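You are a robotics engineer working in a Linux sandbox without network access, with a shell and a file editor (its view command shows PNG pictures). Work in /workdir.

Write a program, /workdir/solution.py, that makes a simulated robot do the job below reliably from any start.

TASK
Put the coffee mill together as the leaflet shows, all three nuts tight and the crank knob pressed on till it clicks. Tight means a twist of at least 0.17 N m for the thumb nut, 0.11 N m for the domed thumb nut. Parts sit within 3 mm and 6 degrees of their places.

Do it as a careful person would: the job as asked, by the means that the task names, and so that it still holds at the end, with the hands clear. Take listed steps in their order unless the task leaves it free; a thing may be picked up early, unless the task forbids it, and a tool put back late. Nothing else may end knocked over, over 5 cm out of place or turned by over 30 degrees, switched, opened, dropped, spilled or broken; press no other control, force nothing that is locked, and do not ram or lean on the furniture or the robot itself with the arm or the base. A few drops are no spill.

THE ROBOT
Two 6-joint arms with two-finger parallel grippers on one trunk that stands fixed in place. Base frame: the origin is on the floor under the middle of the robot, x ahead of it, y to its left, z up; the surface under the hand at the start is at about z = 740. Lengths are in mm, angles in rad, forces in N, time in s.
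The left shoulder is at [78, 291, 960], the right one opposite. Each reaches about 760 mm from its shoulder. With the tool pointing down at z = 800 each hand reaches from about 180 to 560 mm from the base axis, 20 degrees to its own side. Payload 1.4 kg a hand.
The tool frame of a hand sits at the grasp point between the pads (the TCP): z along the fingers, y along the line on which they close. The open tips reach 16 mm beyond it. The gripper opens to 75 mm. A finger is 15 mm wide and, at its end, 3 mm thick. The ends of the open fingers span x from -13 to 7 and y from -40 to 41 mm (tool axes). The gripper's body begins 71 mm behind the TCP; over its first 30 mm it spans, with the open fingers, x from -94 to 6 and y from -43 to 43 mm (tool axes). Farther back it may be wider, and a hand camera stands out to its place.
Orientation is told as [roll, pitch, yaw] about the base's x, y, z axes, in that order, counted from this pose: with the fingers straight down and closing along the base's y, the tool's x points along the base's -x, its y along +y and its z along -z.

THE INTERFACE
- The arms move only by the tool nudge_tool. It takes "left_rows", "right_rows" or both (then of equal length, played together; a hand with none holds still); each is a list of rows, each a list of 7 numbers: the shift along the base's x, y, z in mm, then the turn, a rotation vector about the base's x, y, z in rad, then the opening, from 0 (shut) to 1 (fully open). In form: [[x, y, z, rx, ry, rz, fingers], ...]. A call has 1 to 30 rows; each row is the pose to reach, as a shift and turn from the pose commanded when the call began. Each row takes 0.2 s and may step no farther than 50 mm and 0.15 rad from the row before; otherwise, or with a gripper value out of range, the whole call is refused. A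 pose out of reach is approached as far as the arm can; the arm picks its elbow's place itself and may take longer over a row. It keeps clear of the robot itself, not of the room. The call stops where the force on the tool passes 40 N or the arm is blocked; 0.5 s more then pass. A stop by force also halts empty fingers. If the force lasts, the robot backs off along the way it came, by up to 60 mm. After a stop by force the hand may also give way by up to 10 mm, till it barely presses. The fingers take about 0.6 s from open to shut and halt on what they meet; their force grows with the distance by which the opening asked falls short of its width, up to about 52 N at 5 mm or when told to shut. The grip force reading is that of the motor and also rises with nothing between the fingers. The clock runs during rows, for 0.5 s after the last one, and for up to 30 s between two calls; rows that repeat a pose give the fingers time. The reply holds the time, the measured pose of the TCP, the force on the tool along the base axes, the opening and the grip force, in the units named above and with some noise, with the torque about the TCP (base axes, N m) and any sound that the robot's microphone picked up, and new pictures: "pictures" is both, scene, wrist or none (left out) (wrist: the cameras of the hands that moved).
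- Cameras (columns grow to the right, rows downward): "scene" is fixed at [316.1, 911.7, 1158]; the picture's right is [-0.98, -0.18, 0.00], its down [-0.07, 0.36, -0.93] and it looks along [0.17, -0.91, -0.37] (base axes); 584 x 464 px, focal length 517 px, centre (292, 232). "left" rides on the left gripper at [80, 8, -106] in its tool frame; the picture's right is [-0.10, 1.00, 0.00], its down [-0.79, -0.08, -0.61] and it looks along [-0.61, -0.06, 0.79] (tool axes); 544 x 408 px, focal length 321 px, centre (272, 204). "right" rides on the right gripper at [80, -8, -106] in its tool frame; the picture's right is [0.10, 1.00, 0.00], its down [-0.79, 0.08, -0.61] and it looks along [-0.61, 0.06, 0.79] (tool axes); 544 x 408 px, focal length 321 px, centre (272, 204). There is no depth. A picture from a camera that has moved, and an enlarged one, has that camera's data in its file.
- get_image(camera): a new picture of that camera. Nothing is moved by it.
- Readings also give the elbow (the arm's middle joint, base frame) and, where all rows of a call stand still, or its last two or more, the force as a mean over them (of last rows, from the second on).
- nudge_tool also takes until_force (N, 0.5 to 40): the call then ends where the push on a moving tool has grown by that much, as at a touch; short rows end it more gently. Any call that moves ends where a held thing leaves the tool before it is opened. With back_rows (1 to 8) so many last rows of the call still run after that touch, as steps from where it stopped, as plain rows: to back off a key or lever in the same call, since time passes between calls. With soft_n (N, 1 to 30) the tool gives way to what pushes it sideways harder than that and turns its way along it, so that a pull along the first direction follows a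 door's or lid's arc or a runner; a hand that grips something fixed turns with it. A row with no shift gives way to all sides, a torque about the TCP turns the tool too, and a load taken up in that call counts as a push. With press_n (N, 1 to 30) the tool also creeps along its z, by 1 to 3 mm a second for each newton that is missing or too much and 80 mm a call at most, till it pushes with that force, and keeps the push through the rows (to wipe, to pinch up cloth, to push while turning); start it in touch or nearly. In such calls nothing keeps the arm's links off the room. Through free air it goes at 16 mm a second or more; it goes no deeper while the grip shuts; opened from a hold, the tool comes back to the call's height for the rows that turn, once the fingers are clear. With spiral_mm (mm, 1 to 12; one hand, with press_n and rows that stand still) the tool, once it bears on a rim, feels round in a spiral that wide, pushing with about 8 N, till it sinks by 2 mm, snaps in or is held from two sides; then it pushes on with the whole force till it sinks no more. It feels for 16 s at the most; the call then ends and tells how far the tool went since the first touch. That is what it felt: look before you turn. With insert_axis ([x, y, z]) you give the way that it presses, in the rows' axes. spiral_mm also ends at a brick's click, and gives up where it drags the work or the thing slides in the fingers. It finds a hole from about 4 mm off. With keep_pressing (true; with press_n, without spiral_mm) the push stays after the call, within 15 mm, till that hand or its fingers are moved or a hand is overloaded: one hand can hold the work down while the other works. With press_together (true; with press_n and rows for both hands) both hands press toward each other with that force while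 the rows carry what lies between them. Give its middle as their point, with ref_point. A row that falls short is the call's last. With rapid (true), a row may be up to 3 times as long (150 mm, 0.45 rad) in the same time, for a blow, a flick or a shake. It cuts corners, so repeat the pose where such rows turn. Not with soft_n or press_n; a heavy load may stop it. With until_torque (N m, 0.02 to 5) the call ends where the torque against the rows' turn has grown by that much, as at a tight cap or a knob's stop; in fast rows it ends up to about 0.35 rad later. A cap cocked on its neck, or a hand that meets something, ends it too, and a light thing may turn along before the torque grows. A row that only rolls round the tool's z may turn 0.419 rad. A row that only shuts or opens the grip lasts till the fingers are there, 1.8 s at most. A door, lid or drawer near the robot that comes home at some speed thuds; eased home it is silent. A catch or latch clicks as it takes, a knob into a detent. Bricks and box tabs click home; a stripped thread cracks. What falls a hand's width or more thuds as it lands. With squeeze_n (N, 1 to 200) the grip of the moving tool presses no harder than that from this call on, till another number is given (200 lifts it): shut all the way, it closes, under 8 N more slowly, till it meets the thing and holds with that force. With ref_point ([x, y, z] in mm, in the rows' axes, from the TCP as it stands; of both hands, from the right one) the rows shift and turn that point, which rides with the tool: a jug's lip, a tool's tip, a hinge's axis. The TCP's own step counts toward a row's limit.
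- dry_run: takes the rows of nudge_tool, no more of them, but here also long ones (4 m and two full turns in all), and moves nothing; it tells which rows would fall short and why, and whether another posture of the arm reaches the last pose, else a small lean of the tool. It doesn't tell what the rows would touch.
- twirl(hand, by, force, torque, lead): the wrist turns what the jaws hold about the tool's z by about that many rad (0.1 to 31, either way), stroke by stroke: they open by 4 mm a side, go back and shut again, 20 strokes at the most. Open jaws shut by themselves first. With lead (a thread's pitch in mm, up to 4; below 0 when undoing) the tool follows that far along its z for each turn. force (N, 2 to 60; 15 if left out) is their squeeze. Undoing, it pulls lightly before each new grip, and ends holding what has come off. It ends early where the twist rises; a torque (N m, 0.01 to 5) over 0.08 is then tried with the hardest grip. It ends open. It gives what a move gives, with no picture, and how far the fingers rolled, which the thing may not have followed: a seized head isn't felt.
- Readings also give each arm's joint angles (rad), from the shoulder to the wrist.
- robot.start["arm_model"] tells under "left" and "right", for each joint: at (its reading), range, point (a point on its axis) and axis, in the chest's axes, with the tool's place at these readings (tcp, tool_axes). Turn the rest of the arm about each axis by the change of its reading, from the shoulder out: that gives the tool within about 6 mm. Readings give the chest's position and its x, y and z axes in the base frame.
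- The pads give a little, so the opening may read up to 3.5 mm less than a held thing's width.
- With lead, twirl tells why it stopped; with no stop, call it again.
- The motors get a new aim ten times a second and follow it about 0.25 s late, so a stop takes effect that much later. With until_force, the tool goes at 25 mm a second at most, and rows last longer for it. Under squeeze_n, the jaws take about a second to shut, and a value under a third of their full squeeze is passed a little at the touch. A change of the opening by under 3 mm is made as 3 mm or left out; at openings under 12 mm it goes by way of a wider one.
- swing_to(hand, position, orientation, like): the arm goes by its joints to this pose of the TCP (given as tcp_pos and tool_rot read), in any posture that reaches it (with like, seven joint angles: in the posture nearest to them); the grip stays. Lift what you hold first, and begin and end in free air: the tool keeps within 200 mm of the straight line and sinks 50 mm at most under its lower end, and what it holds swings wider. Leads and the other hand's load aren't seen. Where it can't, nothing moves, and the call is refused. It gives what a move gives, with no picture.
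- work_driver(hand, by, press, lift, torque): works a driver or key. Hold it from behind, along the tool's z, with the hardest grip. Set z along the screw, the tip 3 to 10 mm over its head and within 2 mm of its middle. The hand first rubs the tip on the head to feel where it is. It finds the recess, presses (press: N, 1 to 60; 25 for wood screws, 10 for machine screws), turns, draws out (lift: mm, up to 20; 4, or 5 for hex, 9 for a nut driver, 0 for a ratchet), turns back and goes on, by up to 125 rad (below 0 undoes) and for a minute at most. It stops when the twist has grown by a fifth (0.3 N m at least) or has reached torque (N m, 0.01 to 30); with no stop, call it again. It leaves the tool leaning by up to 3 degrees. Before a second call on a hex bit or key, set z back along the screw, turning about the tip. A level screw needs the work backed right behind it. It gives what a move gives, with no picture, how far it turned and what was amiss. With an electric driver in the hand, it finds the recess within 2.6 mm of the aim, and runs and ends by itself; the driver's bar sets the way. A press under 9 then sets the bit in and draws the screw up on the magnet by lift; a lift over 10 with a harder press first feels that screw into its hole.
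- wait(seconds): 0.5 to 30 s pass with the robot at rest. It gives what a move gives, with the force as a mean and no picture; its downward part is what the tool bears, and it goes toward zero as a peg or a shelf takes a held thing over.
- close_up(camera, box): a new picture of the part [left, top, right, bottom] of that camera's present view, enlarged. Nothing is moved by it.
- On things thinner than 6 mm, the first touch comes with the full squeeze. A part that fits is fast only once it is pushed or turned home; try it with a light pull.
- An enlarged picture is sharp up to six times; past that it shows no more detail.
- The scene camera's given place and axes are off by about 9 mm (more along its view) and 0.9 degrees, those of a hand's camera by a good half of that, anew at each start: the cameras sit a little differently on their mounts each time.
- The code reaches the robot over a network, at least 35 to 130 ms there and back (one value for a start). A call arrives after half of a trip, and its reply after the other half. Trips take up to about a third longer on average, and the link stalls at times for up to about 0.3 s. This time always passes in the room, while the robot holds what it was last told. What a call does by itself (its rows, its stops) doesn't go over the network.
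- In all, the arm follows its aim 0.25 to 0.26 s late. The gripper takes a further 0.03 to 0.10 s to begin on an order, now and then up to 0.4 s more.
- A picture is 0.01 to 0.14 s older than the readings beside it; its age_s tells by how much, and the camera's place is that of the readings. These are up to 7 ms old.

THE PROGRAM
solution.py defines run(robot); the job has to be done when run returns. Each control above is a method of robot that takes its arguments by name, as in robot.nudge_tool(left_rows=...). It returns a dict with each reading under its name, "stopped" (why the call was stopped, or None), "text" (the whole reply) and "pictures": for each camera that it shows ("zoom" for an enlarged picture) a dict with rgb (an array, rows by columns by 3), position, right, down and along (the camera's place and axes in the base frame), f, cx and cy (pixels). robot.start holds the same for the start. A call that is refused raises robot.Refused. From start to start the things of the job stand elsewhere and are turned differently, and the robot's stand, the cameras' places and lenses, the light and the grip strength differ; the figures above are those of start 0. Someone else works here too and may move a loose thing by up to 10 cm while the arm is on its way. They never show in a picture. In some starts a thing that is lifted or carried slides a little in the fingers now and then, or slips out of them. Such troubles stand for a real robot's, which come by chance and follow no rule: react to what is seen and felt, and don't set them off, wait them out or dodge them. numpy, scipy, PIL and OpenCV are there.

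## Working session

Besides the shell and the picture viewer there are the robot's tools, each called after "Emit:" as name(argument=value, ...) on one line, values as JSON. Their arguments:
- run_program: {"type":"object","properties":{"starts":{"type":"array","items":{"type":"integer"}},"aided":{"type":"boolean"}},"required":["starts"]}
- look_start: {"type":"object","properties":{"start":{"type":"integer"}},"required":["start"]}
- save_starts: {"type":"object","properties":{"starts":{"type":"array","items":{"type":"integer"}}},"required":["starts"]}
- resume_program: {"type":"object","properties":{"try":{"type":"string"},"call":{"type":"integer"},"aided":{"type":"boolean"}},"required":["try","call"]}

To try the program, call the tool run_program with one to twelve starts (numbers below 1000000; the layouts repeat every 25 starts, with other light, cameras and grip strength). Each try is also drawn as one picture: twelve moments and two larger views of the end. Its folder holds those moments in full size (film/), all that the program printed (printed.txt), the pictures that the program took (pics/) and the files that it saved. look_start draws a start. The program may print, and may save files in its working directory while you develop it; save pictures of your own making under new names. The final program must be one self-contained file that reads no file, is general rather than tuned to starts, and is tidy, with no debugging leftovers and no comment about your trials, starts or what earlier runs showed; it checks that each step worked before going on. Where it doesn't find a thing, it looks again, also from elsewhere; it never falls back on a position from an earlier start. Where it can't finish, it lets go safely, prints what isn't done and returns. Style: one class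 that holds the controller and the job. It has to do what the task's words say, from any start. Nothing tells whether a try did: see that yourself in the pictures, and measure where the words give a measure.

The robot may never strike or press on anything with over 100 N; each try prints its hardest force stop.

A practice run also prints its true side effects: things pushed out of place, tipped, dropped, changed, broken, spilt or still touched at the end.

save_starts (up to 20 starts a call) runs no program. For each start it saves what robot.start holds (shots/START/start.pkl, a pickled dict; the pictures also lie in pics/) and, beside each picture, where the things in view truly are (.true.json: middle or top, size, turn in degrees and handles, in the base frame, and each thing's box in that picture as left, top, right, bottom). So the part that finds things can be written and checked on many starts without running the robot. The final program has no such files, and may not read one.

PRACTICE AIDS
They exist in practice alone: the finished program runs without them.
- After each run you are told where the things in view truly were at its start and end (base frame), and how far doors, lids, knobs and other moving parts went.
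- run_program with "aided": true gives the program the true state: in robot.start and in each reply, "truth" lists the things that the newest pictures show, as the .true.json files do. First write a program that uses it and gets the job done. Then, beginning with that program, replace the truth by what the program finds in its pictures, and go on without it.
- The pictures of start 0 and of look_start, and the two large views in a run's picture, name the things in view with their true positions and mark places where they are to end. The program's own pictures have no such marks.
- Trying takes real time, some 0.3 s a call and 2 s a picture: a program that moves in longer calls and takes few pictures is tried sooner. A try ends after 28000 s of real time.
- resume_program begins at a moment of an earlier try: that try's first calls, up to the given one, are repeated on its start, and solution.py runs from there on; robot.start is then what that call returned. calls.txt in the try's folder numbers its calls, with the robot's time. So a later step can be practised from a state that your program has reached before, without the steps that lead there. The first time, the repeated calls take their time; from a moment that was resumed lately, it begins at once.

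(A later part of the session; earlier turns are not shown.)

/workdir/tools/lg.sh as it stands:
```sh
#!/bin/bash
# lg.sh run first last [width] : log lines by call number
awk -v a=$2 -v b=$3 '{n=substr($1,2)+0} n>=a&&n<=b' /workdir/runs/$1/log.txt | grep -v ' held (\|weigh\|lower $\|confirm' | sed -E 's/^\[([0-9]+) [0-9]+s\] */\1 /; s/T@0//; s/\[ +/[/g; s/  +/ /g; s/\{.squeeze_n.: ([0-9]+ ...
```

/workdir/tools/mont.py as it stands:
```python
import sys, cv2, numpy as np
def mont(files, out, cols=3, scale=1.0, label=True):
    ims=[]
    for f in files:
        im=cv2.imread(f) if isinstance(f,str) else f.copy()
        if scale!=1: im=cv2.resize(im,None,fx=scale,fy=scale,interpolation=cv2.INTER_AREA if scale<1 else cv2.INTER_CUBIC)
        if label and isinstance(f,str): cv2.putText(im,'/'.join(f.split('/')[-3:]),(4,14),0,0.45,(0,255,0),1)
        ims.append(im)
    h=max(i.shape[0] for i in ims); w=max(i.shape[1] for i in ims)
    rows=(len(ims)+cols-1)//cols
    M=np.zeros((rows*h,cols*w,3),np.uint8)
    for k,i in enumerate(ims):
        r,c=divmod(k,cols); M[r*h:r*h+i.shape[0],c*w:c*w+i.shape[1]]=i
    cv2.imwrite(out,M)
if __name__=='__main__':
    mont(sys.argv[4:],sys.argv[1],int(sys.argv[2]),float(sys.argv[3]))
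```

```bash
cd /workdir; tools/lg.sh 046_start113 686 706 200;  tools/lg.sh 046_start113 762 790 200; python tools/mont.py viz/m.png 3 0.9 runs/046_start113/v0687* runs/046_start113/v0689* runs/046_start113/v0690* runs/046_start113/v0691* runs/046_start113/v0765* runs/046_start113/v0766*
```

```text
687 see l crank* 0.87/326 (278.6,450.3,780.7 y-135.9 t-2.1,0.1) (252,416,783 y-136 t1)
689 see l crank* 0.85/327 (358.8,167.7,959.6 y-117.8 t-0.7,0.3) (341,125,965 y-118 t2)
690 see l case 0.62/1241 (359.6,169.5,741.5 y-118.0 t0.1,-0.5) (363,166,740 y-118 t0)
691 see l spindle 0.86/506 (358.5,169.2,804.2 y-117.8 t0.3,-1.1) (364,167,800 y-28 t0)
691 slide_on [0. 1. -0.] (356,164,983 y62 p2)
[-0. -3.5 -2. ][-1.3 -2.8 -5.2][-0.6 -2.5 -6.2][0.1 3.8 -7.8][0.3 5.1 -9.6]699 slide_on -> True
[-0.8 5.3 15.7][-0.5 3.7 14.8][-0.5 3.6 14.8]702 lower -> False
704 see l crank* 0.86/327 (358.7,165.2,955.9 y-117.3 t0.2,-1.2) (342,123,961 y-117 t2)
705 see l case 0.63/1185 (357.2,168.9,739.8 y-117.9 t0.5,-0.5) (363,166,740 y-118 t0)
706 see l spindle 0.82/536 (356.3,167.5,802.1 y-117.7 t0.9,-0.3) (363,166,800 y-28 t0)
706 slide_on [0. 1. -0.] (357,161,979 y63 p2)
[1.8 1.6 15.4]762 lower -> False
764 see l crank* 0.83/330 (357.7,165.6,954.5 y-117.4 t0.3,-0.4) (341,124,960 y-117 t2)
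765 see l case 0.63/1230 (357.4,167.4,741.0 y-118.1 t0.2,-0.1) (363,166,740 y-118 t0)
766 see l spindle 0.86/505 (356.4,165.6,804.0 y-117.9 t0.5,-0.2) (363,166,800 y-27 t0)
766 slide_on [0. 1. -0.] (356,162,978 y62 p4)
[1.1 -4.5 -3.8][-0.3 -4.1 -4.1][-0.5 -3.4 -4.4][0.3 3.8 -6.3][-0.2 3.9 -9.6]774 slide_on -> True
[1. 4. 15.8][2. 0.8 15.2][3.3 -0.3 10.5][2.9 -1.5 3.7][2.6 -1.7 0. ]781 lower -> True
781 let_go (353,160,932 y61 p4)
783 !! nudge_tool None ['heard: thud']
785 see l case 0.61/1969 (357.9,167.8,741.6 y-118.1 t-0.0,0.0) (363,166,740 y-118 t0)
786 see l spindle 0.61/870 (357.8,167.9,804.5 y-117.2 t-0.1,-0.6) (363,167,800 y-27 t0)
787 see l crank 0.36/340 (359.4,170.2,904.9 y-117.5 t-3.8,-6.6) (230,-28,738 y-10 t90)
788 scan l crank False (230,-28,738 y-10 t90)
788 rise -> None
790 see l case 0.52/1305 (358.1,169.9,742.0 y-118.0 t0.5,0.0) (363,166,740 y-118 t0)
```

View /workdir/viz/m.png

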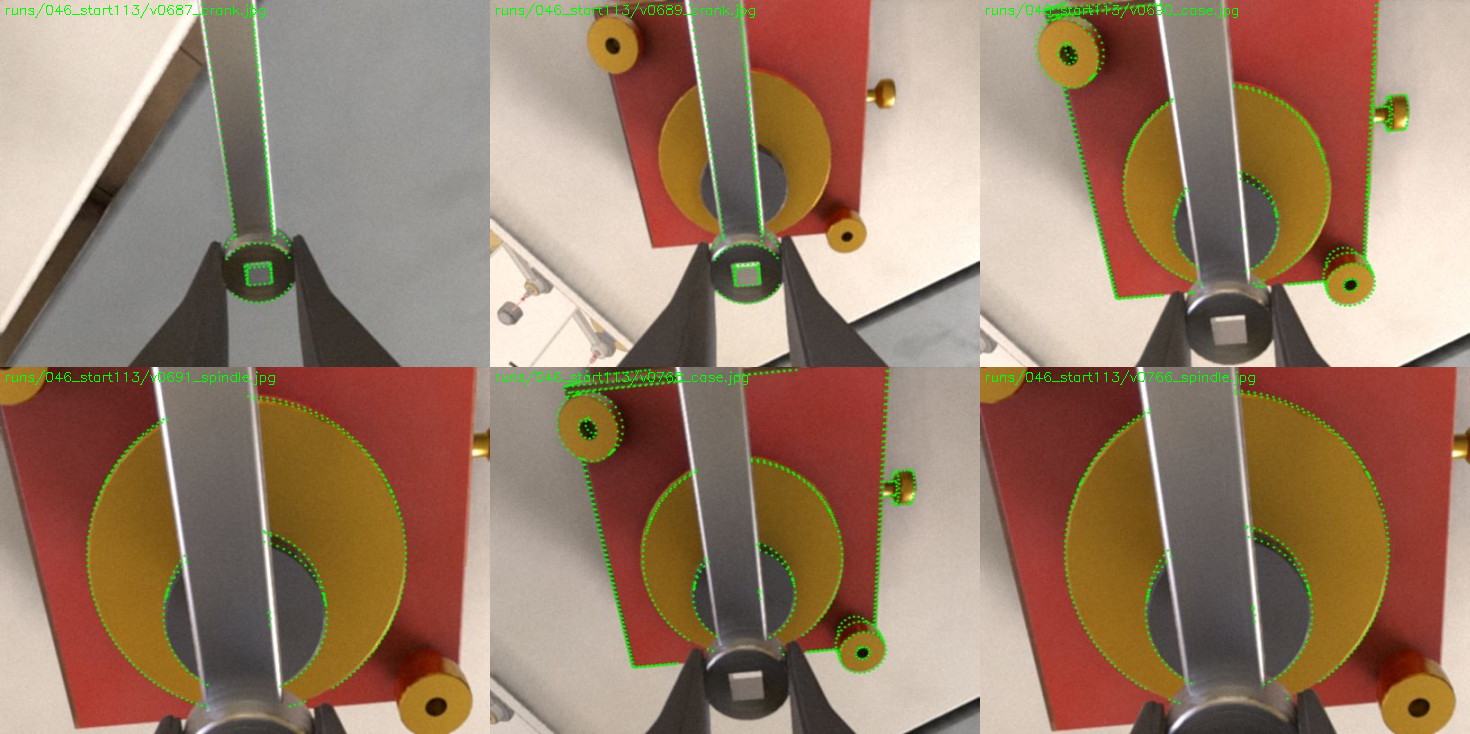

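```bash
cd /workdir; for d in runs/04[3-6]_start*; do [ -f $d/log.txt ] && awk -v d=$d '/===== crank/{f=1} /===== washer/{f=0} f&&/pick .* crank/{p=$0; first=1} f&&/see . crank\*/&&first{s=$0;first=0} f&&/slide_on ->/{n++} END{if(p){sub(/.*pick/,"",p); sub(/.*crank\*/,"",s); print d,n,p,s}}' $d/log.txt | cut -c6-200; done
```

```text
045_start104 5  left crank (226,325,759 y49 p1)  0.97/337 d [-1.   0.5  0.7 -1.9  2.   0. ] (247.9,324.4,786.4 y-131.0 t1.6,1.7) T@0(221,297,784 y-131 t1)
045_start105 1  left crank (415,378,759 y31 p13)  0.86/373 d [ 0.8  0.4 -0.2 -2.   0.8 -1. ] (422.0,377.2,784.9 y-150.0 t1.0,2.2) T@0(372,365,785 y-148 t0)
045_start106 1  left crank (270,267,758 y71 p0)  0.88/342 d [-3.1 -3.8  4.2 -5.1  1.8  0.8] (273.7,264.3,790.9 y-107.7 t1.1,5.3) T@0(259,225,786 y-107 t2)
045_start107 1  left crank (252,311,758 y94 p0)  0.90/344 d [-2.8 -5.5  4.9 -6.  -0.8  1.3] (255.7,308.4,788.6 y-85.4 t-1.4,6.0) T@0(264,266,782 y-86 t1)
046_start108 1  left crank (294,344,758 y79 p0)  0.92/335 d [-1.7 -3.5  4.4 -4.3  0.6  0.9] (291.7,336.4,790.8 y-100.5 t0.6,4.0) T@0(297,301,783 y-100 t0)
046_start109 1  left crank (461,326,759 y95 p13)  0.79/476 d [-0.4 -0.2  1.4  0.1  1.8  0.9] (464.0,326.9,785.3 y96.0 t2.0,-0.0) T@0(462,365,783 y96 t0)
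046_start110 2  left crank (286,269,758 y73 p14)  0.79/520 d [-0.2 -2.1 -0.1 -1.  -3.1 -0.2] (288.9,268.4,784.5 y72.6 t-3.6,1.0) T@0(274,317,784 y75 t1)
046_start111 1  left crank (244,290,759 y-74 p13)  0.82/493 d [ 0.2 -3.4 -3.  -1.1  2.1  1.2] (246.6,287.8,785.3 y-71.5 t1.4,1.2) T@0(256,249,787 y-71 t1)
046_start112 1  left crank (233,316,758 y-48 p0)  0.94/335 d [-3.   2.8  5.1  2.9  3.3 -0. ] (244.8,319.8,792.8 y131.7 t3.0,-2.9) T@0(226,349,786 y133 t0)
046_start113 6  left crank (270,449,763 y45 p2)  0.87/326 d [ 3.5  2.9 -4.3 -0.2 -1.7 -0.1] (278.6,450.3,780.7 y-135.9 t-2.1,0.1) T@0(252,416,783 y-136 t1)
046_start114 4  left crank (243,224,762 y79 p13)  0.90/337 d [-0.4  1.8 -1.9  2.8 -1.1  0.1] (246.6,225.6,784.7 y-101.2 t-1.1,-2.7) T@0(247,177,785 y-102 t0)
046_start116 1  left crank (228,250,758 y-70 p0)  0.77/418 d [-0.7 -1.3 -0.3  0.5 -3.2  0.5] (230.2,249.2,789.9 y-69.9 t-3.9,-0.2) T@0(249,204,787 y-71 t1)
046_start117 1  left crank (251,302,758 y-93 p0)  0.82/478 d [ 1.5  2.4  2.9  0.3 -3.3 -0.6] (255.5,307.2,789.1 y-93.4 t-3.3,-0.2) T@0(252,262,786 y-94 t0)
046_start118 1  left crank (441,255,758 y-89 p0)  0.82/459 d [ 1.2 -0.7 -0.2 -0.5  1.9 -0.7] (442.0,257.3,785.0 y-88.7 t1.9,0.6) T@0(438,211,784 y-89 t0)
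046_start119 1  left crank (242,308,758 y11 p0)  0.79/475 d [-1.8  0.5  2.3 -0.1  0.6 -0.2] (242.6,309.5,787.6 y8.9 t0.2,0.1) T@0(280,314,785 y9 t0)
```

```bash
cd /workdir; grep -n '!!\|SETBACK' runs/046_start116/log.txt | cut -c1-260; n=$(grep -n 'SETBACK' runs/046_start116/log.txt | head -1 | cut -d: -f1); sed -n "$((n-14)),$((n+12))p" runs/046_start116/log.txt | cut -c1-220; for s in 110 113 114 118; do echo == $s; grep 'SETBACK\|!!' runs/046_start$s/log.txt | grep -v 'crank does not show\|heard' | cut -c1-330; done
```

```text
121:[182 414s]   !! nudge_tool stopped in row 1 (left hand): the force on the tool passed its limit at 40 N (the readings are from after the stop); the commanded pose is now the measured one ['stops so far: 1, the hardest at 40 N', 'stopped in row 1 (left hand
122:[182 414s] SETBACK case stopped in row 1 (left hand): the force on the tool passed its limit at 40 N (the readings are from after the stop); the commanded pose is now the measured one < finish_case settle_case stand_case set_down let_go grip grip send
123:[183 416s] !! nudge_tool None ['stops so far: 1, the hardest at 40 N']
124:[184 418s] !! nudge_tool None ['stops so far: 1, the hardest at 40 N']
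127:[185 430s]  !! nudge_tool None ['stops so far: 1, the hardest at 40 N']
134:[189 437s]  !! nudge_tool None ['stops so far: 1, the hardest at 40 N']
137:[192 440s]  !! nudge_tool None ['stops so far: 1, the hardest at 40 N']
138:[193 442s]  !! nudge_tool None ['stops so far: 1, the hardest at 40 N']
139:[194 443s]  !! nudge_tool None ['stops so far: 1, the hardest at 40 N']
141:[195 444s]  !! nudge_tool None ['stops so far: 1, the hardest at 40 N']
142:[196 446s]  !! nudge_tool None ['stops so far: 1, the hardest at 40 N']
146:[198 450s] !! nudge_tool None ['stops so far: 1, the hardest at 40 N']
151:[201 453s]  !! nudge_tool None ['stops so far: 1, the hardest at 40 N']
152:[202 454s]  !! nudge_tool None ['stops so far: 1, the hardest at 40 N']
153:[203 456s]  !! nudge_tool None ['stops so far: 1, the hardest at 40 N']
155:[204 457s]  !! nudge_tool None ['stops so far: 1, the hardest at 40 N']
157:[205 458s]  !! nudge_tool None ['stops so far: 1, the hardest at 40 N']
159:[206 460s]  !! nudge_tool None ['stops so far: 1, the hardest at 40 N']
161:[207 462s]  !! nudge_tool None ['stops so far: 1, the hardest at 40 N']
162:[208 464s]  !! nudge_tool None ['stops so far: 1, the hardest at 40 N']
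168:[209 464s]  !! nudge_tool None ['stops so far: 1, the hardest at 40 N']
169:[210 466s]  !! nudge_tool None ['stops so far: 1, the hardest at 40 N']
170:[211 468s]  !! nudge_tool None ['stops so far: 1, the hardest at 40 N']
177:[214 474s]  !! nudge_tool None ['stops so far: 1, the hardest at 40 N']
178:[215 478s]  !! nudge_tool None ['stops so far: 1, the hardest at 40 N']
180:[218 481s]  !! nudge_tool None ['stops so far: 1, the hardest at 40 N']
181:[219 483s]  !! nudge_tool None ['stops so far: 1, the hardest at 40 N']
182:[220 484s]  !! nudge_tool None ['stops so far: 1, the hardest at 40 N']
184:[221 484s]  !! nudge_tool None ['stops so far: 1, the hardest at 40 N']
185:[222 486s]  !! nudge_tool None ['stops so far: 1, the hardest at 40 N']
189:[224 490s] !! nudge_tool None ['stops so far: 1, the hardest at 40 N']
190:[225 491s] !! nudge_tool None ['stops so far: 1, the hardest at 40 N']
194:[228 495s] !! nudge_tool None ['stops so far: 1, the hardest at 40 N']
197:[229 496s]  !! nudge_tool None ['stops so far: 1, the hardest at 40 N']
199:[230 498s]  !! nudge_tool None ['stops so far: 1, the hardest at 40 N']
201:[231 500s]  !! nudge_tool None ['stops so far: 1, the hardest at 40 N']
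203:[232 501s]  !! nudge_tool None ['stops so far: 1, the hardest at 40 N']
205:[233 503s]  !! nudge_tool None ['stops so far: 1, the hardest at 40 N']
207:[234 506s]  !! nudge_tool None ['stops so far: 1, the hardest at 40 N']
209:[235 510s]  !! nudge_tool None ['stops so far: 1, the hardest at 40 N']
211:[236 511s]  !! nudge_tool None ['stops so far: 1, the hardest at 40 N']
213:[237 512s]  !! nudge_tool None ['stops so far: 1, the hardest at 40 N']
217:[238 513s]  !! nudge_tool None ['stops so far: 1, the hardest at 40 N']
218:[239 515s]  !! nudge_tool None ['stops so far: 1, the hardest at 40 N']
219:[240 518s]  !! nudge_tool None ['stops so far: 1, the hardest at 40 N']
225:[243 525s] !! nudge_tool None ['stops so far: 1, the hardest at 40 N']
226:[244 529s] !! nudge_tool None ['stops so far: 1, the hardest at 40 N']
229:[246 536s]  !! nudge_tool None ['stops so far: 1, the hardest at 40 N']
231:[250 538s]  !! nudge_tool None ['stops so far: 1, the hardest at 40 N']
232:[251 540s]  !! nudge_tool None ['stops so far: 1, the hardest at 40 N']
233:[252 541s]  !! nudge_tool None ['stops so far: 1, the hardest at 40 N']
235:[253 542s]  !! nudge_tool None ['stops so far: 1, the hardest at 40 N']
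236:[254 544s]  !! nudge_tool None ['stops so far: 1, the hardest at 40 N']
240:[256 550s] !! nudge_tool None ['stops so far: 1, the hardest at 40 N']
241:[257 552s] !! nudge_tool None ['stops so far: 1, the hardest at 40 N']
246:[260 557s]  !! nudge_tool None ['stops so far: 1, the hardest at 40 N']
247:[261 558s]  !! nudge_tool None ['stops so far: 1, the hardest at 40 N']
248:[262 560s]  !! nudge_tool None ['stops so far: 1, the hardest at 40 N']
250:[263 561s]  !! nudge_tool None ['stops so far: 1, the hardest at 40 N']
252:[264 564s]  !! nudge_tool None ['stops so far: 1, the hardest at 40 N']
253:[265 565s]  !! nudge_tool None ['stops so far: 1, the hardest at 40 N']
256:[266 566s] !! nudge_tool None ['stops so far: 1, the hardest at 40 N']
262:[269 571s]  !! nudge_tool None ['stops so far: 1, the hardest at 40 N']
263:[270 572s]  !! nudge_tool None ['stops so far: 1, the hardest at 40 N']
264:[271 573s]  !! nudge_tool None ['stops so far: 1, the hardest at 40 N']
266:[272 575s]  !! nudge_tool None ['stops so far: 1, the hardest at 40 N']
268:[273 577s]  !! nudge_tool None ['stops so far: 1, the hardest at 40 N']
269:[274 578s]  !! nudge_tool None ['stops so far: 1, the hardest at 40 N']
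273:[275 580s]  !! nudge_tool None ['stops so far: 1, the hardest at 40 N']
275:[276 582s]  !! nudge_tool None ['stops so far: 1, the hardest at 40 N']
279:[277 583s]  !! nudge_tool None ['stops so far: 1, the hardest at 40 N']
280:[278 584s]  !! nudge_tool None ['stops so far: 1, the hardest at 40 N']
281:[279 588s]  !! nudge_tool None ['stops so far: 1, the hardest at 40 N']
288:[282 594s]  !! nudge_tool None ['stops so far: 1, the hardest at 40 N']
289:[283 599s]  !! nudge_tool None ['stops so far: 1, the hardest at 40 N']
291:[286 601s]  !! nudge_tool None ['stops so far: 1, the hardest at 40 N']
292:[287 603s]  !! nudge_tool None ['stops so far: 1, the hardest at 40 N']
293:[288 604s]  !! nudge_tool None ['stops so far: 1, the hardest at 40 N']
294:[289 605s]  !! nudge_tool None ['stops so far: 1, the hardest at 40 N']
296:[290 606s]  !! nudge_tool None ['stops so far: 1, the hardest at 40 N']
297:[291 608s]  !! nudge_tool None ['stops so far: 1, the hardest at 40 N']
301:[293 612s] !! nudge_tool None ['stops so far: 1, the hardest at 40 N']
306:[296 616s]  !! nudge_tool None ['stops so far: 1, the hardest at 40 N']
307:[297 618s]  !! nudge_tool None ['stops so far: 1, the hardest at 40 N']
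308:[298 619s]  !! nudge_tool None ['stops so far: 1, the hardest at 40 N']
310:[299 621s]  !! nudge_tool None ['stops so far: 1, the hardest at 40 N']
312:[300 622s]  !! nudge_tool None ['stops so far: 1, the hardest at 40 N']
314:[301 625s]  !! nudge_tool None ['stops so far: 1, the hardest at 40 N']
315:[302 626s]  !! nudge_tool None ['stops so far: 1, the hardest at 40 N']
318:[303 628s]  !! nudge_tool None ['stops so far: 1, the hardest at 40 N']
320:[304 629s] !! nudge_tool None ['stops so far: 1, the hardest at 40 N']
326:[307 633s]  !! nudge_tool None ['stops so far: 1, the hardest at 40 N']
327:[308 634s]  !! nudge_tool None ['stops so far: 1, the hardest at 40 N']
328:[309 635s]  !! nudge_tool None ['stops so far: 1, the hardest at 40 N']
330:[310 637s]  !! nudge_tool None ['stops so far: 1, the hardest at 40 N']
332:[311 639s]  !! nudge_tool None ['stops so far: 1, the hardest at 40 N']
333:[312 641s]  !! nudge_tool None ['stops so far: 1, the hardest at 40 N']
339:[313 642s]  !! nudge_tool None ['stops so far: 1, the hardest at 40 N']
340:[314 643s]  !! nudge_tool None ['stops so far: 1, the hardest at 40 N']
341:[315 645s]  !! nudge_tool None ['stops so far: 1, the hardest at 40 N']
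347:[318 653s]  !! nudge_tool None ['stops so far: 1, the hardest at 40 N']
349:[319 658s]  !! nudge_tool None ['stops so far: 1, the hardest at 40 N']
351:[321 664s]  !! nudge_tool None ['stops so far: 1, the hardest at 40 N']
352:[322 665s]  !! nudge_tool None ['stops so far: 1, the hardest at 40 N']
353:[323 669s]  !! nudge_tool None ['stops so far: 1, the hardest at 40 N']
355:[324 670s]  !! nudge_tool None ['stops so far: 1, the hardest at 40 N']
356:[325 674s]  !! nudge_tool None ['stops so far: 1, the hardest at 40 N']
357:[326 676s]  !! nudge_tool None ['stops so far: 1, the hardest at 40 N']
358:[327 680s]  !! nudge_tool None ['stops so far: 1, the hardest at 40 N']
360:[328 682s]  !! nudge_tool None ['stops so far: 1, the hardest at 40 N']
361:[329 686s]  !! nudge_tool None ['stops so far: 1, the hardest at 40 N']
362:[330 687s]  !! nudge_tool None ['stops so far: 1, the hardest at 40 N']
363:[331 692s]  !! nudge_tool None ['stops so far: 1, the hardest at 40 N']
365:[332 693s]  !! nudge_tool None ['stops so far: 1, the hardest at 40 N']
366:[333 697s]  !! nudge_tool None ['stops so far: 1, the hardest at 40 N']
367:[334 698s]  !! nudge_tool None ['stops so far: 1, the hardest at 40 N']
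368:[335 703s]  !! nudge_tool None ['stops so far: 1, the hardest at 40 N']
370:[336 704s]  !! nudge_tool None ['stops so far: 1, the hardest at 40 N']
371:[337 708s]  !! nudge_tool None ['stops so far: 1, the hardest at 40 N']
372:[338 710s]  !! nudge_tool None ['stops so far: 1, the hardest at 40 N']
373:[339 714s]  !! nudge_tool None ['stops so far: 1, the hardest at 40 N']
375:[340 715s]  !! nudge_tool None ['stops so far: 1, the hardest at 40 N']
376:[341 719s]  !! nudge_tool None ['stops so far: 1, the hardest at 40 N']
377:[342 721s]  !! nudge_tool None ['stops so far: 1, the hardest at 40 N']
378:[343 725s]  !! nudge_tool None ['stops so far: 1, the hardest at 40 N']
380:[344 726s]  !! nudge_tool None ['stops so far: 1, the hardest at 40 N']
381:[345 730s]  !! nudge_tool None ['stops so far: 1, the hardest at 40 N']
382:[346 732s]  !! nudge_tool None ['stops so far: 1, the hardest at 40 N']
383:[347 736s]  !! nudge_tool None ['stops so far: 1, the hardest at 40 N']
385:[348 737s]  !! nudge_tool None ['stops so far: 1, the hardest at 40 N']
386:[349 742s]  !! nudge_tool None ['stops so far: 1, the hardest at 40 N']
387:[350 743s]  !! nudge_tool None ['stops so far: 1, the hardest at 40 N']
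388:[351 747s]  !! nudge_tool None ['stops so far: 1, the hardest at 40 N']
390:[352 748s]  !! nudge_tool None ['stops so far: 1, the hardest at 40 N']
391:[353 753s]  !! nudge_tool None ['stops so far: 1, the hardest at 40 N']
392:[354 754s]  !! nudge_tool None ['stops so far: 1, the hardest at 40 N']
393:[355 756s]  !! nudge_tool None ['stops so far: 1, the hardest at 40 N']
395:[356 758s]  !! nudge_tool None ['stops so far: 1, the hardest at 40 N']
397:[357 760s]  !! nudge_tool None ['stops so far: 1, the hardest at 40 N']
399:[358 761s]  !! nudge_tool None ['stops so far: 1, the hardest at 40 N']
401:[359 763s]  !! nudge_tool None ['stops so far: 1, the hardest at 40 N']
403:[360 764s]  !! nudge_tool None ['stops so far: 1, the hardest at 40 N']
405:[361 765s]  !! nudge_tool None ['stops so far: 1, the hardest at 40 N']
406:[362 770s]  !! nudge_tool None ['stops so far: 1, the hardest at 40 N']
407:[363 771s]  !! nudge_tool None ['stops so far: 1, the hardest at 40 N']
408:[364 773s]  !! nudge_tool None ['stops so far: 1, the hardest at 40 N']
410:[365 774s]  !! nudge_tool None ['stops so far: 1, the hardest at 40 N']
412:[366 776s]  !! nudge_tool None ['stops so far: 1, the hardest at 40 N']
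414:[367 778s]  !! nudge_tool None ['stops so far: 1, the hardest at 40 N']
416:[368 779s]  !! nudge_tool None ['stops so far: 1, the hardest at 40 N']
418:[369 781s]  !! nudge_tool None ['stops so far: 1, the hardest at 40 N']
420:[370 782s]  !! nudge_tool None ['stops so far: 1, the hardest at 40 N']
422:[371 783s]  !! nudge_tool None ['stops so far: 1, the hardest at 40 N']
423:[372 788s]  !! nudge_tool None ['stops so far: 1, the hardest at 40 N']
424:[373 789s]  !! nudge_tool None ['stops so far: 1, the hardest at 40 N']
426:[374 790s]  !! nudge_tool None ['stops so far: 1, the hardest at 40 N']
428:[375 792s]  !! nudge_tool None ['stops so far: 1, the hardest at 40 N']
430:[376 793s]  !! nudge_tool None ['stops so far: 1, the hardest at 40 N']
432:[377 794s]  !! nudge_tool None ['stops so far: 1, the hardest at 40 N']
433:[378 795s]  !! nudge_tool None ['stops so far: 1, the hardest at 40 N']
434:[379 797s]  !! nudge_tool None ['stops so far: 1, the hardest at 40 N']
441:[382 806s]  !! nudge_tool None ['stops so far: 1, the hardest at 40 N']
442:[383 810s]  !! nudge_tool None ['stops so far: 1, the hardest at 40 N']
444:[386 813s]  !! nudge_tool None ['stops so far: 1, the hardest at 40 N']
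445:[387 815s]  !! nudge_tool None ['stops so far: 1, the hardest at 40 N']
446:[388 816s]  !! nudge_tool None ['stops so far: 1, the hardest at 40 N']
448:[389 816s]  !! nudge_tool None ['stops so far: 1, the hardest at 40 N']
449:[390 818s]  !! nudge_tool None ['stops so far: 1, the hardest at 40 N']
453:[392 824s] !! nudge_tool None ['stops so far: 1, the hardest at 40 N']
458:[395 828s]  !! nudge_tool None ['stops so far: 1, the hardest at 40 N']
459:[396 829s]  !! nudge_tool None ['stops so far: 1, the hardest at 40 N']
460:[397 831s]  !! nudge_tool None ['stops so far: 1, the hardest at 40 N']
462:[398 832s]  !! nudge_tool None ['stops so far: 1, the hardest at 40 N']
464:[399 835s]  !! nudge_tool None ['stops so far: 1, the hardest at 40 N']
465:[400 836s]  !! nudge_tool None ['stops so far: 1, the hardest at 40 N']
468:[401 838s]  !! nudge_tool None ['stops so far: 1, the hardest at 40 N']
470:[402 839s] !! nudge_tool None ['stops so far: 1, the hardest at 40 N']
476:[405 843s]  !! nudge_tool None ['stops so far: 1, the hardest at 40 N']
477:[406 844s]  !! nudge_tool None ['stops so far: 1, the hardest at 40 N']
478:[407 846s]  !! nudge_tool None ['stops so far: 1, the hardest at 40 N']
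480:[408 848s]  !! nudge_tool None ['stops so far: 1, the hardest at 40 N']
482:[409 850s]  !! nudge_tool None ['stops so far: 1, the hardest at 40 N']
483:[410 851s]  !! nudge_tool None ['stops so far: 1, the hardest at 40 N']
487:[411 852s]  !! nudge_tool None ['stops so far: 1, the hardest at 40 N']
491:[412 853s]  !! nudge_tool None ['stops so far: 1, the hardest at 40 N']
492:[413 855s]  !! nudge_tool None ['stops so far: 1, the hardest at 40 N']
493:[414 857s]  !! nudge_tool None ['stops so far: 1, the hardest at 40 N']
499:[417 865s]  !! nudge_tool None ['stops so far: 1, the hardest at 40 N']
501:[418 869s]  !! nudge_tool None ['stops so far: 1, the hardest at 40 N']
503:[420 874s]  !! nudge_tool None ['stops so far: 1, the hardest at 40 N']
504:[421 876s]  !! nudge_tool None ['stops so far: 1, the hardest at 40 N']
505:[422 878s]  !! nudge_tool None ['stops so far: 1, the hardest at 40 N']
507:[423 879s]  !! nudge_tool None ['stops so far: 1, the hardest at 40 N']
< truncated lines 194-465 >
...  !! nudge_tool None ['stops so far: 1, the hardest at 40 N']
1005:[763 1483s]  !! nudge_tool None ['stops so far: 1, the hardest at 40 N']
1006:[764 1485s]  !! nudge_tool None ['stops so far: 1, the hardest at 40 N']
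1008:[765 1486s]  !! nudge_tool None ['stops so far: 1, the hardest at 40 N']
1009:[766 1488s]  !! nudge_tool None ['stops so far: 1, the hardest at 40 N']
1010:[767 1490s]  !! nudge_tool None ['stops so far: 1, the hardest at 40 N']
1011:[768 1492s]  !! nudge_tool None ['stops so far: 1, the hardest at 40 N']
1013:[769 1493s]  !! nudge_tool None ['stops so far: 1, the hardest at 40 N']
1014:[770 1495s]  !! nudge_tool None ['stops so far: 1, the hardest at 40 N']
1015:[771 1496s]  !! nudge_tool None ['stops so far: 1, the hardest at 40 N']
1016:[772 1498s]  !! nudge_tool None ['stops so far: 1, the hardest at 40 N']
1018:[773 1500s]  !! nudge_tool None ['stops so far: 1, the hardest at 40 N']
1019:[774 1502s]  !! nudge_tool None ['stops so far: 1, the hardest at 40 N']
1020:[775 1503s]  !! nudge_tool None ['stops so far: 1, the hardest at 40 N']
1021:[776 1505s]  !! nudge_tool None ['stops so far: 1, the hardest at 40 N']
1023:[777 1506s]  !! nudge_tool None ['stops so far: 1, the hardest at 40 N']
1024:[778 1508s]  !! nudge_tool None ['stops so far: 1, the hardest at 40 N']
1025:[779 1510s]  !! nudge_tool None ['stops so far: 1, the hardest at 40 N']
1026:[780 1512s]  !! nudge_tool None ['stops so far: 1, the hardest at 40 N']
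1028:[781 1513s]  !! nudge_tool None ['stops so far: 1, the hardest at 40 N']
1029:[782 1515s]  !! nudge_tool None ['stops so far: 1, the hardest at 40 N']
1030:[783 1517s]  !! nudge_tool None ['stops so far: 1, the hardest at 40 N']
1031:[784 1519s]  !! nudge_tool None ['stops so far: 1, the hardest at 40 N']
1033:[785 1520s]  !! nudge_tool None ['stops so far: 1, the hardest at 40 N']
1034:[786 1522s]  !! nudge_tool None ['stops so far: 1, the hardest at 40 N']
1035:[787 1524s]  !! nudge_tool None ['stops so far: 1, the hardest at 40 N']
1036:[788 1526s]  !! nudge_tool None ['stops so far: 1, the hardest at 40 N']
1038:[789 1527s]  !! nudge_tool None ['stops so far: 1, the hardest at 40 N']
1039:[790 1529s]  !! nudge_tool None ['stops so far: 1, the hardest at 40 N']
1040:[791 1530s]  !! nudge_tool None ['stops so far: 1, the hardest at 40 N']
1041:[792 1532s]  !! nudge_tool None ['stops so far: 1, the hardest at 40 N']
1043:[793 1534s]  !! nudge_tool None ['stops so far: 1, the hardest at 40 N']
1044:[794 1536s]  !! nudge_tool None ['stops so far: 1, the hardest at 40 N']
1045:[795 1537s]  !! nudge_tool None ['stops so far: 1, the hardest at 40 N']
1046:[796 1539s]  !! nudge_tool None ['stops so far: 1, the hardest at 40 N']
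1048:[797 1540s]  !! nudge_tool None ['stops so far: 1, the hardest at 40 N']
1049:[798 1542s]  !! nudge_tool None ['stops so far: 1, the hardest at 40 N']
1050:[799 1544s]  !! nudge_tool None ['stops so far: 1, the hardest at 40 N']
1051:[800 1546s]  !! nudge_tool None ['stops so far: 1, the hardest at 40 N']
1053:[801 1547s]  !! nudge_tool None ['stops so far: 1, the hardest at 40 N']
1054:[802 1549s]  !! nudge_tool None ['stops so far: 1, the hardest at 40 N']
1055:[803 1550s]  !! nudge_tool None ['stops so far: 1, the hardest at 40 N']
1056:[804 1552s]  !! nudge_tool None ['stops so far: 1, the hardest at 40 N']
1058:[805 1554s]  !! nudge_tool None ['stops so far: 1, the hardest at 40 N']
1059:[806 1556s]  !! nudge_tool None ['stops so far: 1, the hardest at 40 N']
1060:[807 1557s]  !! nudge_tool None ['stops so far: 1, the hardest at 40 N']
1061:[808 1559s]  !! nudge_tool None ['stops so far: 1, the hardest at 40 N']
1063:[809 1560s]  !! nudge_tool None ['stops so far: 1, the hardest at 40 N']
1064:[810 1562s]  !! nudge_tool None ['stops so far: 1, the hardest at 40 N']
1065:[811 1564s]  !! nudge_tool None ['stops so far: 1, the hardest at 40 N']
1066:[812 1566s]  !! nudge_tool None ['stops so far: 1, the hardest at 40 N']
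1068:[813 1567s]  !! nudge_tool None ['stops so far: 1, the hardest at 40 N']
1069:[814 1570s]  !! nudge_tool None ['stops so far: 1, the hardest at 40 N']
1070:[815 1571s]  !! nudge_tool None ['stops so far: 1, the hardest at 40 N']
1071:[816 1573s]  !! nudge_tool None ['stops so far: 1, the hardest at 40 N']
1073:[817 1574s]  !! nudge_tool None ['stops so far: 1, the hardest at 40 N']
1074:[818 1576s]  !! nudge_tool None ['stops so far: 1, the hardest at 40 N']
1075:[819 1578s]  !! nudge_tool None ['stops so far: 1, the hardest at 40 N']
1076:[820 1580s]  !! nudge_tool None ['stops so far: 1, the hardest at 40 N']
1078:[821 1581s]  !! nudge_tool None ['stops so far: 1, the hardest at 40 N']
1079:[822 1583s]  !! nudge_tool None ['stops so far: 1, the hardest at 40 N']
1080:[823 1585s]  !! nudge_tool None ['stops so far: 1, the hardest at 40 N']
1081:[824 1586s]  !! nudge_tool None ['stops so far: 1, the hardest at 40 N']
1083:[825 1588s]  !! nudge_tool None ['stops so far: 1, the hardest at 40 N']
1085:[826 1589s]  !! nudge_tool None ['stops so far: 1, the hardest at 40 N']
1087:[827 1590s]  !! nudge_tool None ['stops so far: 1, the hardest at 40 N']
1088:[828 1592s]  !! nudge_tool None ['stops so far: 1, the hardest at 40 N']
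1089:[829 1594s]  !! nudge_tool None ['stops so far: 1, the hardest at 40 N']
1090:[830 1596s]  !! nudge_tool None ['stops so far: 1, the hardest at 40 N']
1092:[831 1597s]  !! nudge_tool None ['stops so far: 1, the hardest at 40 N']
1094:[832 1598s]  !! nudge_tool None ['stops so far: 1, the hardest at 40 N']
1096:[833 1599s]  !! nudge_tool None ['stops so far: 1, the hardest at 40 N']
1097:[834 1601s]  !! nudge_tool None ['stops so far: 1, the hardest at 40 N']
1098:[835 1603s]  !! nudge_tool None ['stops so far: 1, the hardest at 40 N']
1099:[836 1604s]  !! nudge_tool None ['stops so far: 1, the hardest at 40 N']
1101:[837 1606s]  !! nudge_tool None ['stops so far: 1, the hardest at 40 N']
1103:[838 1607s]  !! nudge_tool None ['stops so far: 1, the hardest at 40 N']
1105:[839 1608s]  !! nudge_tool None ['stops so far: 1, the hardest at 40 N']
1106:[840 1610s]  !! nudge_tool None ['stops so far: 1, the hardest at 40 N']
1107:[841 1612s]  !! nudge_tool None ['stops so far: 1, the hardest at 40 N']
1108:[842 1613s]  !! nudge_tool None ['stops so far: 1, the hardest at 40 N']
1110:[843 1615s]  !! nudge_tool None ['stops so far: 1, the hardest at 40 N']
1111:[844 1616s]  !! nudge_tool None ['stops so far: 1, the hardest at 40 N']
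1112:[845 1617s]  !! nudge_tool None ['stops so far: 1, the hardest at 40 N']
1114:[846 1619s]  !! nudge_tool None ['stops so far: 1, the hardest at 40 N']
1116:[847 1620s]  !! nudge_tool None ['stops so far: 1, the hardest at 40 N']
1118:[848 1622s]  !! nudge_tool None ['stops so far: 1, the hardest at 40 N']
1120:[849 1623s]  !! nudge_tool None ['stops so far: 1, the hardest at 40 N']
1122:[850 1624s]  !! nudge_tool None ['stops so far: 1, the hardest at 40 N']
1124:[851 1626s]  !! nudge_tool None ['stops so far: 1, the hardest at 40 N']
1126:[852 1627s]  !! nudge_tool None ['stops so far: 1, the hardest at 40 N']
1128:[853 1629s]  !! nudge_tool None ['stops so far: 1, the hardest at 40 N']
1130:[854 1630s]  !! nudge_tool None ['stops so far: 1, the hardest at 40 N']
1132:[855 1632s]  !! nudge_tool None ['stops so far: 1, the hardest at 40 N']
1133:[856 1633s]  !! nudge_tool None ['stops so far: 1, the hardest at 40 N']
1134:[857 1635s]  !! nudge_tool None ['stops so far: 1, the hardest at 40 N']
1135:[858 1636s]  !! nudge_tool None ['stops so far: 1, the hardest at 40 N']
1136:[859 1638s]  !! nudge_tool None ['stops so far: 1, the hardest at 40 N']
1144:[863 1651s]  !! nudge_tool None ['stops so far: 1, the hardest at 40 N']
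1145:[864 1652s]  !! nudge_tool None ['stops so far: 1, the hardest at 40 N']
1146:[865 1656s]  !! nudge_tool None ['stops so far: 1, the hardest at 40 N']
1148:[868 1658s]  !! nudge_tool None ['stops so far: 1, the hardest at 40 N']
1149:[869 1660s]  !! nudge_tool None ['stops so far: 1, the hardest at 40 N']
1150:[870 1662s]  !! nudge_tool None ['stops so far: 1, the hardest at 40 N']
1152:[871 1663s]  !! nudge_tool None ['stops so far: 1, the hardest at 40 N']
1153:[872 1665s]  !! nudge_tool None ['stops so far: 1, the hardest at 40 N']
1157:[874 1669s] !! nudge_tool None ['stops so far: 1, the hardest at 40 N']
1164:[879 1676s]  !! nudge_tool None ['stops so far: 1, the hardest at 40 N']
1165:[880 1678s]  !! nudge_tool None ['stops so far: 1, the hardest at 40 N']
1166:[881 1679s]  !! nudge_tool None ['stops so far: 1, the hardest at 40 N']
1168:[882 1681s]  !! nudge_tool None ['stops so far: 1, the hardest at 40 N']
1170:[883 1683s]  !! nudge_tool None ['stops so far: 1, the hardest at 40 N']
1171:[884 1685s]  !! nudge_tool None ['stops so far: 1, the hardest at 40 N']
1175:[885 1686s]  !! nudge_tool None ['stops so far: 1, the hardest at 40 N']
1179:[886 1687s]  !! nudge_tool None ['stops so far: 1, the hardest at 40 N']
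1180:[887 1688s]  !! nudge_tool None ['stops so far: 1, the hardest at 40 N']
1181:[888 1690s]  !! nudge_tool None ['stops so far: 1, the hardest at 40 N']
1189:[893 1700s]  !! nudge_tool None ['stops so far: 1, the hardest at 40 N']
1193:[897 1711s]  !! nudge_tool None ['stops so far: 1, the hardest at 40 N']
1194:[898 1713s]  !! nudge_tool None ['stops so far: 1, the hardest at 40 N']
1196:[899 1719s]   !! nudge_tool None ['stops so far: 1, the hardest at 40 N']
1200:[903 1726s]   !! nudge_tool None ['stops so far: 1, the hardest at 40 N']
1201:[904 1728s]   !! nudge_tool None ['stops so far: 1, the hardest at 40 N']
1202:[905 1734s]  !! nudge_tool None ['stops so far: 1, the hardest at 40 N']
1204:[906 1735s]  !! nudge_tool None ['heard: snap', 'stops so far: 1, the hardest at 40 N']
1206:[907 1737s]  !! nudge_tool None ['stops so far: 1, the hardest at 40 N']
1207:[908 1738s]  !! nudge_tool None ['stops so far: 1, the hardest at 40 N']
1208:[909 1739s]  !! nudge_tool None ['stops so far: 1, the hardest at 40 N']
1209:[910 1740s]  !! nudge_tool None ['stops so far: 1, the hardest at 40 N']
1210:[911 1741s]  !! nudge_tool None ['stops so far: 1, the hardest at 40 N']
1211:[912 1742s]  !! nudge_tool None ['stops so far: 1, the hardest at 40 N']
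1212:[913 1744s]  !! nudge_tool None ['stops so far: 1, the hardest at 40 N']
1213:[914 1750s]  !! nudge_tool None ['stops so far: 1, the hardest at 40 N']
1214:[915 1757s]  !! nudge_tool None ['stops so far: 1, the hardest at 40 N']
1215:[916 1758s]  !! nudge_tool None ['stops so far: 1, the hardest at 40 N']
1220:[920 1769s]  !! nudge_tool None ['stops so far: 1, the hardest at 40 N']
1221:[921 1770s]  !! nudge_tool None ['stops so far: 1, the hardest at 40 N']
[161 380s]   held (236.9,50.7,778.8 y-29.6 t0.2,-0.3)
[163 384s]   let_go (236,52,763 y-75 p15)
[167 388s]   see l dome 0.92/362 d [-1.8  0.2  3.1  0.1  0.4 -0. ] (236.1,48.2,743.1 y-30.0 t0.4,-0.1) T@0(239,43,740 y-112 t0)
[167 388s] pick left case (458,8,843 y-64 p25)
[170 392s]  see l case 0.92/370 d [ 0.4  0.8 -2.  -0.  -0.2  0. ] (499.1,24.3,742.7 y-153.6 t-0.3,0.5) T@0(499,18,740 y-154 t0)
[173 398s]  grip l {'squeeze_n': 200} 42.0 (458,8,842 y-63 p25)
[175 402s]  weigh case 7.9 miss [ -0.5   2.4  -3.1 -17.3   0.5  18.9] perN [-0.  -6.3 -4.2 -2.2  2.1 -4.1]
[176 402s]  see l case* 0.81/523 d [-0.3  0.3  0.2 -0.4 -0.1  0.1] (494.9,28.5,786.1 y-154.6 t0.4,-0.5) T@0(494,21,778 y-155 t1)
[176 402s]  held (494.9,28.5,786.1 y-154.6 t0.4,-0.5)
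[176 402s] set_down (368.0,98.0,740.0 y-94.0 t0.0,0.0)
[178 407s]  see l case* 0.82/522 d [-0.3 -0.2  0.  -0.1  0.2 -0.1] (371.0,95.1,781.1 y-94.6 t-0.2,-0.2) T@0(372,90,775 y-95 t1)
[178 407s]  held (371.0,95.1,781.1 y-94.6 t-0.2,-0.2)
[180 412s]  let_go (364,55,842 y-4 p25)
[182 414s]   !! nudge_tool stopped in row 1 (left hand): the force on the tool passed its limit at 40 N (the readings are from after the stop); the commanded pose is now the measured one ['stops so far: 1, the hardest at
[182 414s] SETBACK case stopped in row 1 (left hand): the force on the tool passed its limit at 40 N (the readings are from after the stop); the commanded pose is now the measured one < finish_case settle_case stand_case
[183 416s] !! nudge_tool None ['stops so far: 1, the hardest at 40 N']
[184 418s] !! nudge_tool None ['stops so far: 1, the hardest at 40 N']
[184 418s] choose_site -> (368.0,98.0,740.0 y-94.0 t0.0,0.0)
[184 418s] shut_drawer 
[185 430s]  !! nudge_tool None ['stops so far: 1, the hardest at 40 N']
[186 430s]   see l case 0.73/791 d [ 1.3  3.1  4.4  0.   0.  -0. ] (369.3,101.1,744.4 y-94.0 t0.0,-0.0) T@0(372,94,740 y-94 t0)
[187 430s]   scan l drawer ('(336.5,104.1,753.6 y-94.1 t-0.1,-0.0)', array([ -0.7, -32.9,   9.2])) T@0(340,97,750 y-94 t0)
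[188 430s]   see l case 0.75/782 d [ 0.1 -0.  -0.   0.  -0.   0. ] (369.4,101.0,744.4 y-94.0 t0.0,-0.0) T@0(372,94,740 y-94 t0)
[188 430s]  sight_drawer -> 0.9
[188 430s] ===== ring cpu 192
[188 430s] pick left ring (249,-34,773 y-75 p13)
[189 437s]  !! nudge_tool None ['stops so far: 1, the hardest at 40 N']
== 110
[581 1174s] !! nudge_tool None ['left hand out of reach, approached as far as the arm can: row 8 (row 8: joint 4 at its end (1 is at the shoulder); short by 6.0 mm and 0.052 rad)']
[581 1174s] SETBACK crank the left arm fell short < finish_part fit travel drive send
[722 1443s]  !! nudge_tool stopped in row 1 (right hand): the held thing left the tool; the commanded pose is now the measured one ['stopped in row 1 (right hand): the held thing left the tool; the commanded pose is now the measured one']
[722 1443s] SETBACK dome stopped in row 1 (right hand): the held thing left the tool; the commanded pose is now the measured one < finish_part tighten grip grip send
== 113
[61 163s] SETBACK drawer neither hand can take the drawer to its seat < finish_drawer put_drawer_in fetch
[84 221s] SETBACK drawer the drawer is not where it was < finish_drawer put_drawer_in fetch pick locate
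[137 341s] SETBACK drawer the drawer does not go into the case < finish_drawer put_drawer_in
[179 436s] SETBACK drawer the case is not where it was < finish_drawer put_drawer_in locate
== 114
[496 964s] SETBACK crank no clear way for the left hand < finish_part fit travel
[515 984s] SETBACK crank no clear way for the left hand < finish_part fit travel
== 118
[553 1034s]  !! nudge_tool None ['right hand out of reach, approached as far as the arm can: row 6 (row 6: joint 4 at its end (1 is at the shoulder); short by 5.0 mm and 0.0 rad)']
[553 1034s] SETBACK washer the right arm fell short < finish_part fit let_go withdraw withdraw go drive send
[667 1271s]  !! nudge_tool stopped in row 8 (right hand): the held thing left the tool; the commanded pose is now the measured one ['stopped in row 8 (right hand): the held thing left the tool; the commanded pose is now the measured one']
[667 1271s] SETBACK dome stopped in row 8 (right hand): the held thing left the tool; the commanded pose is now the measured one < finish_part tighten follow follow drive send
```

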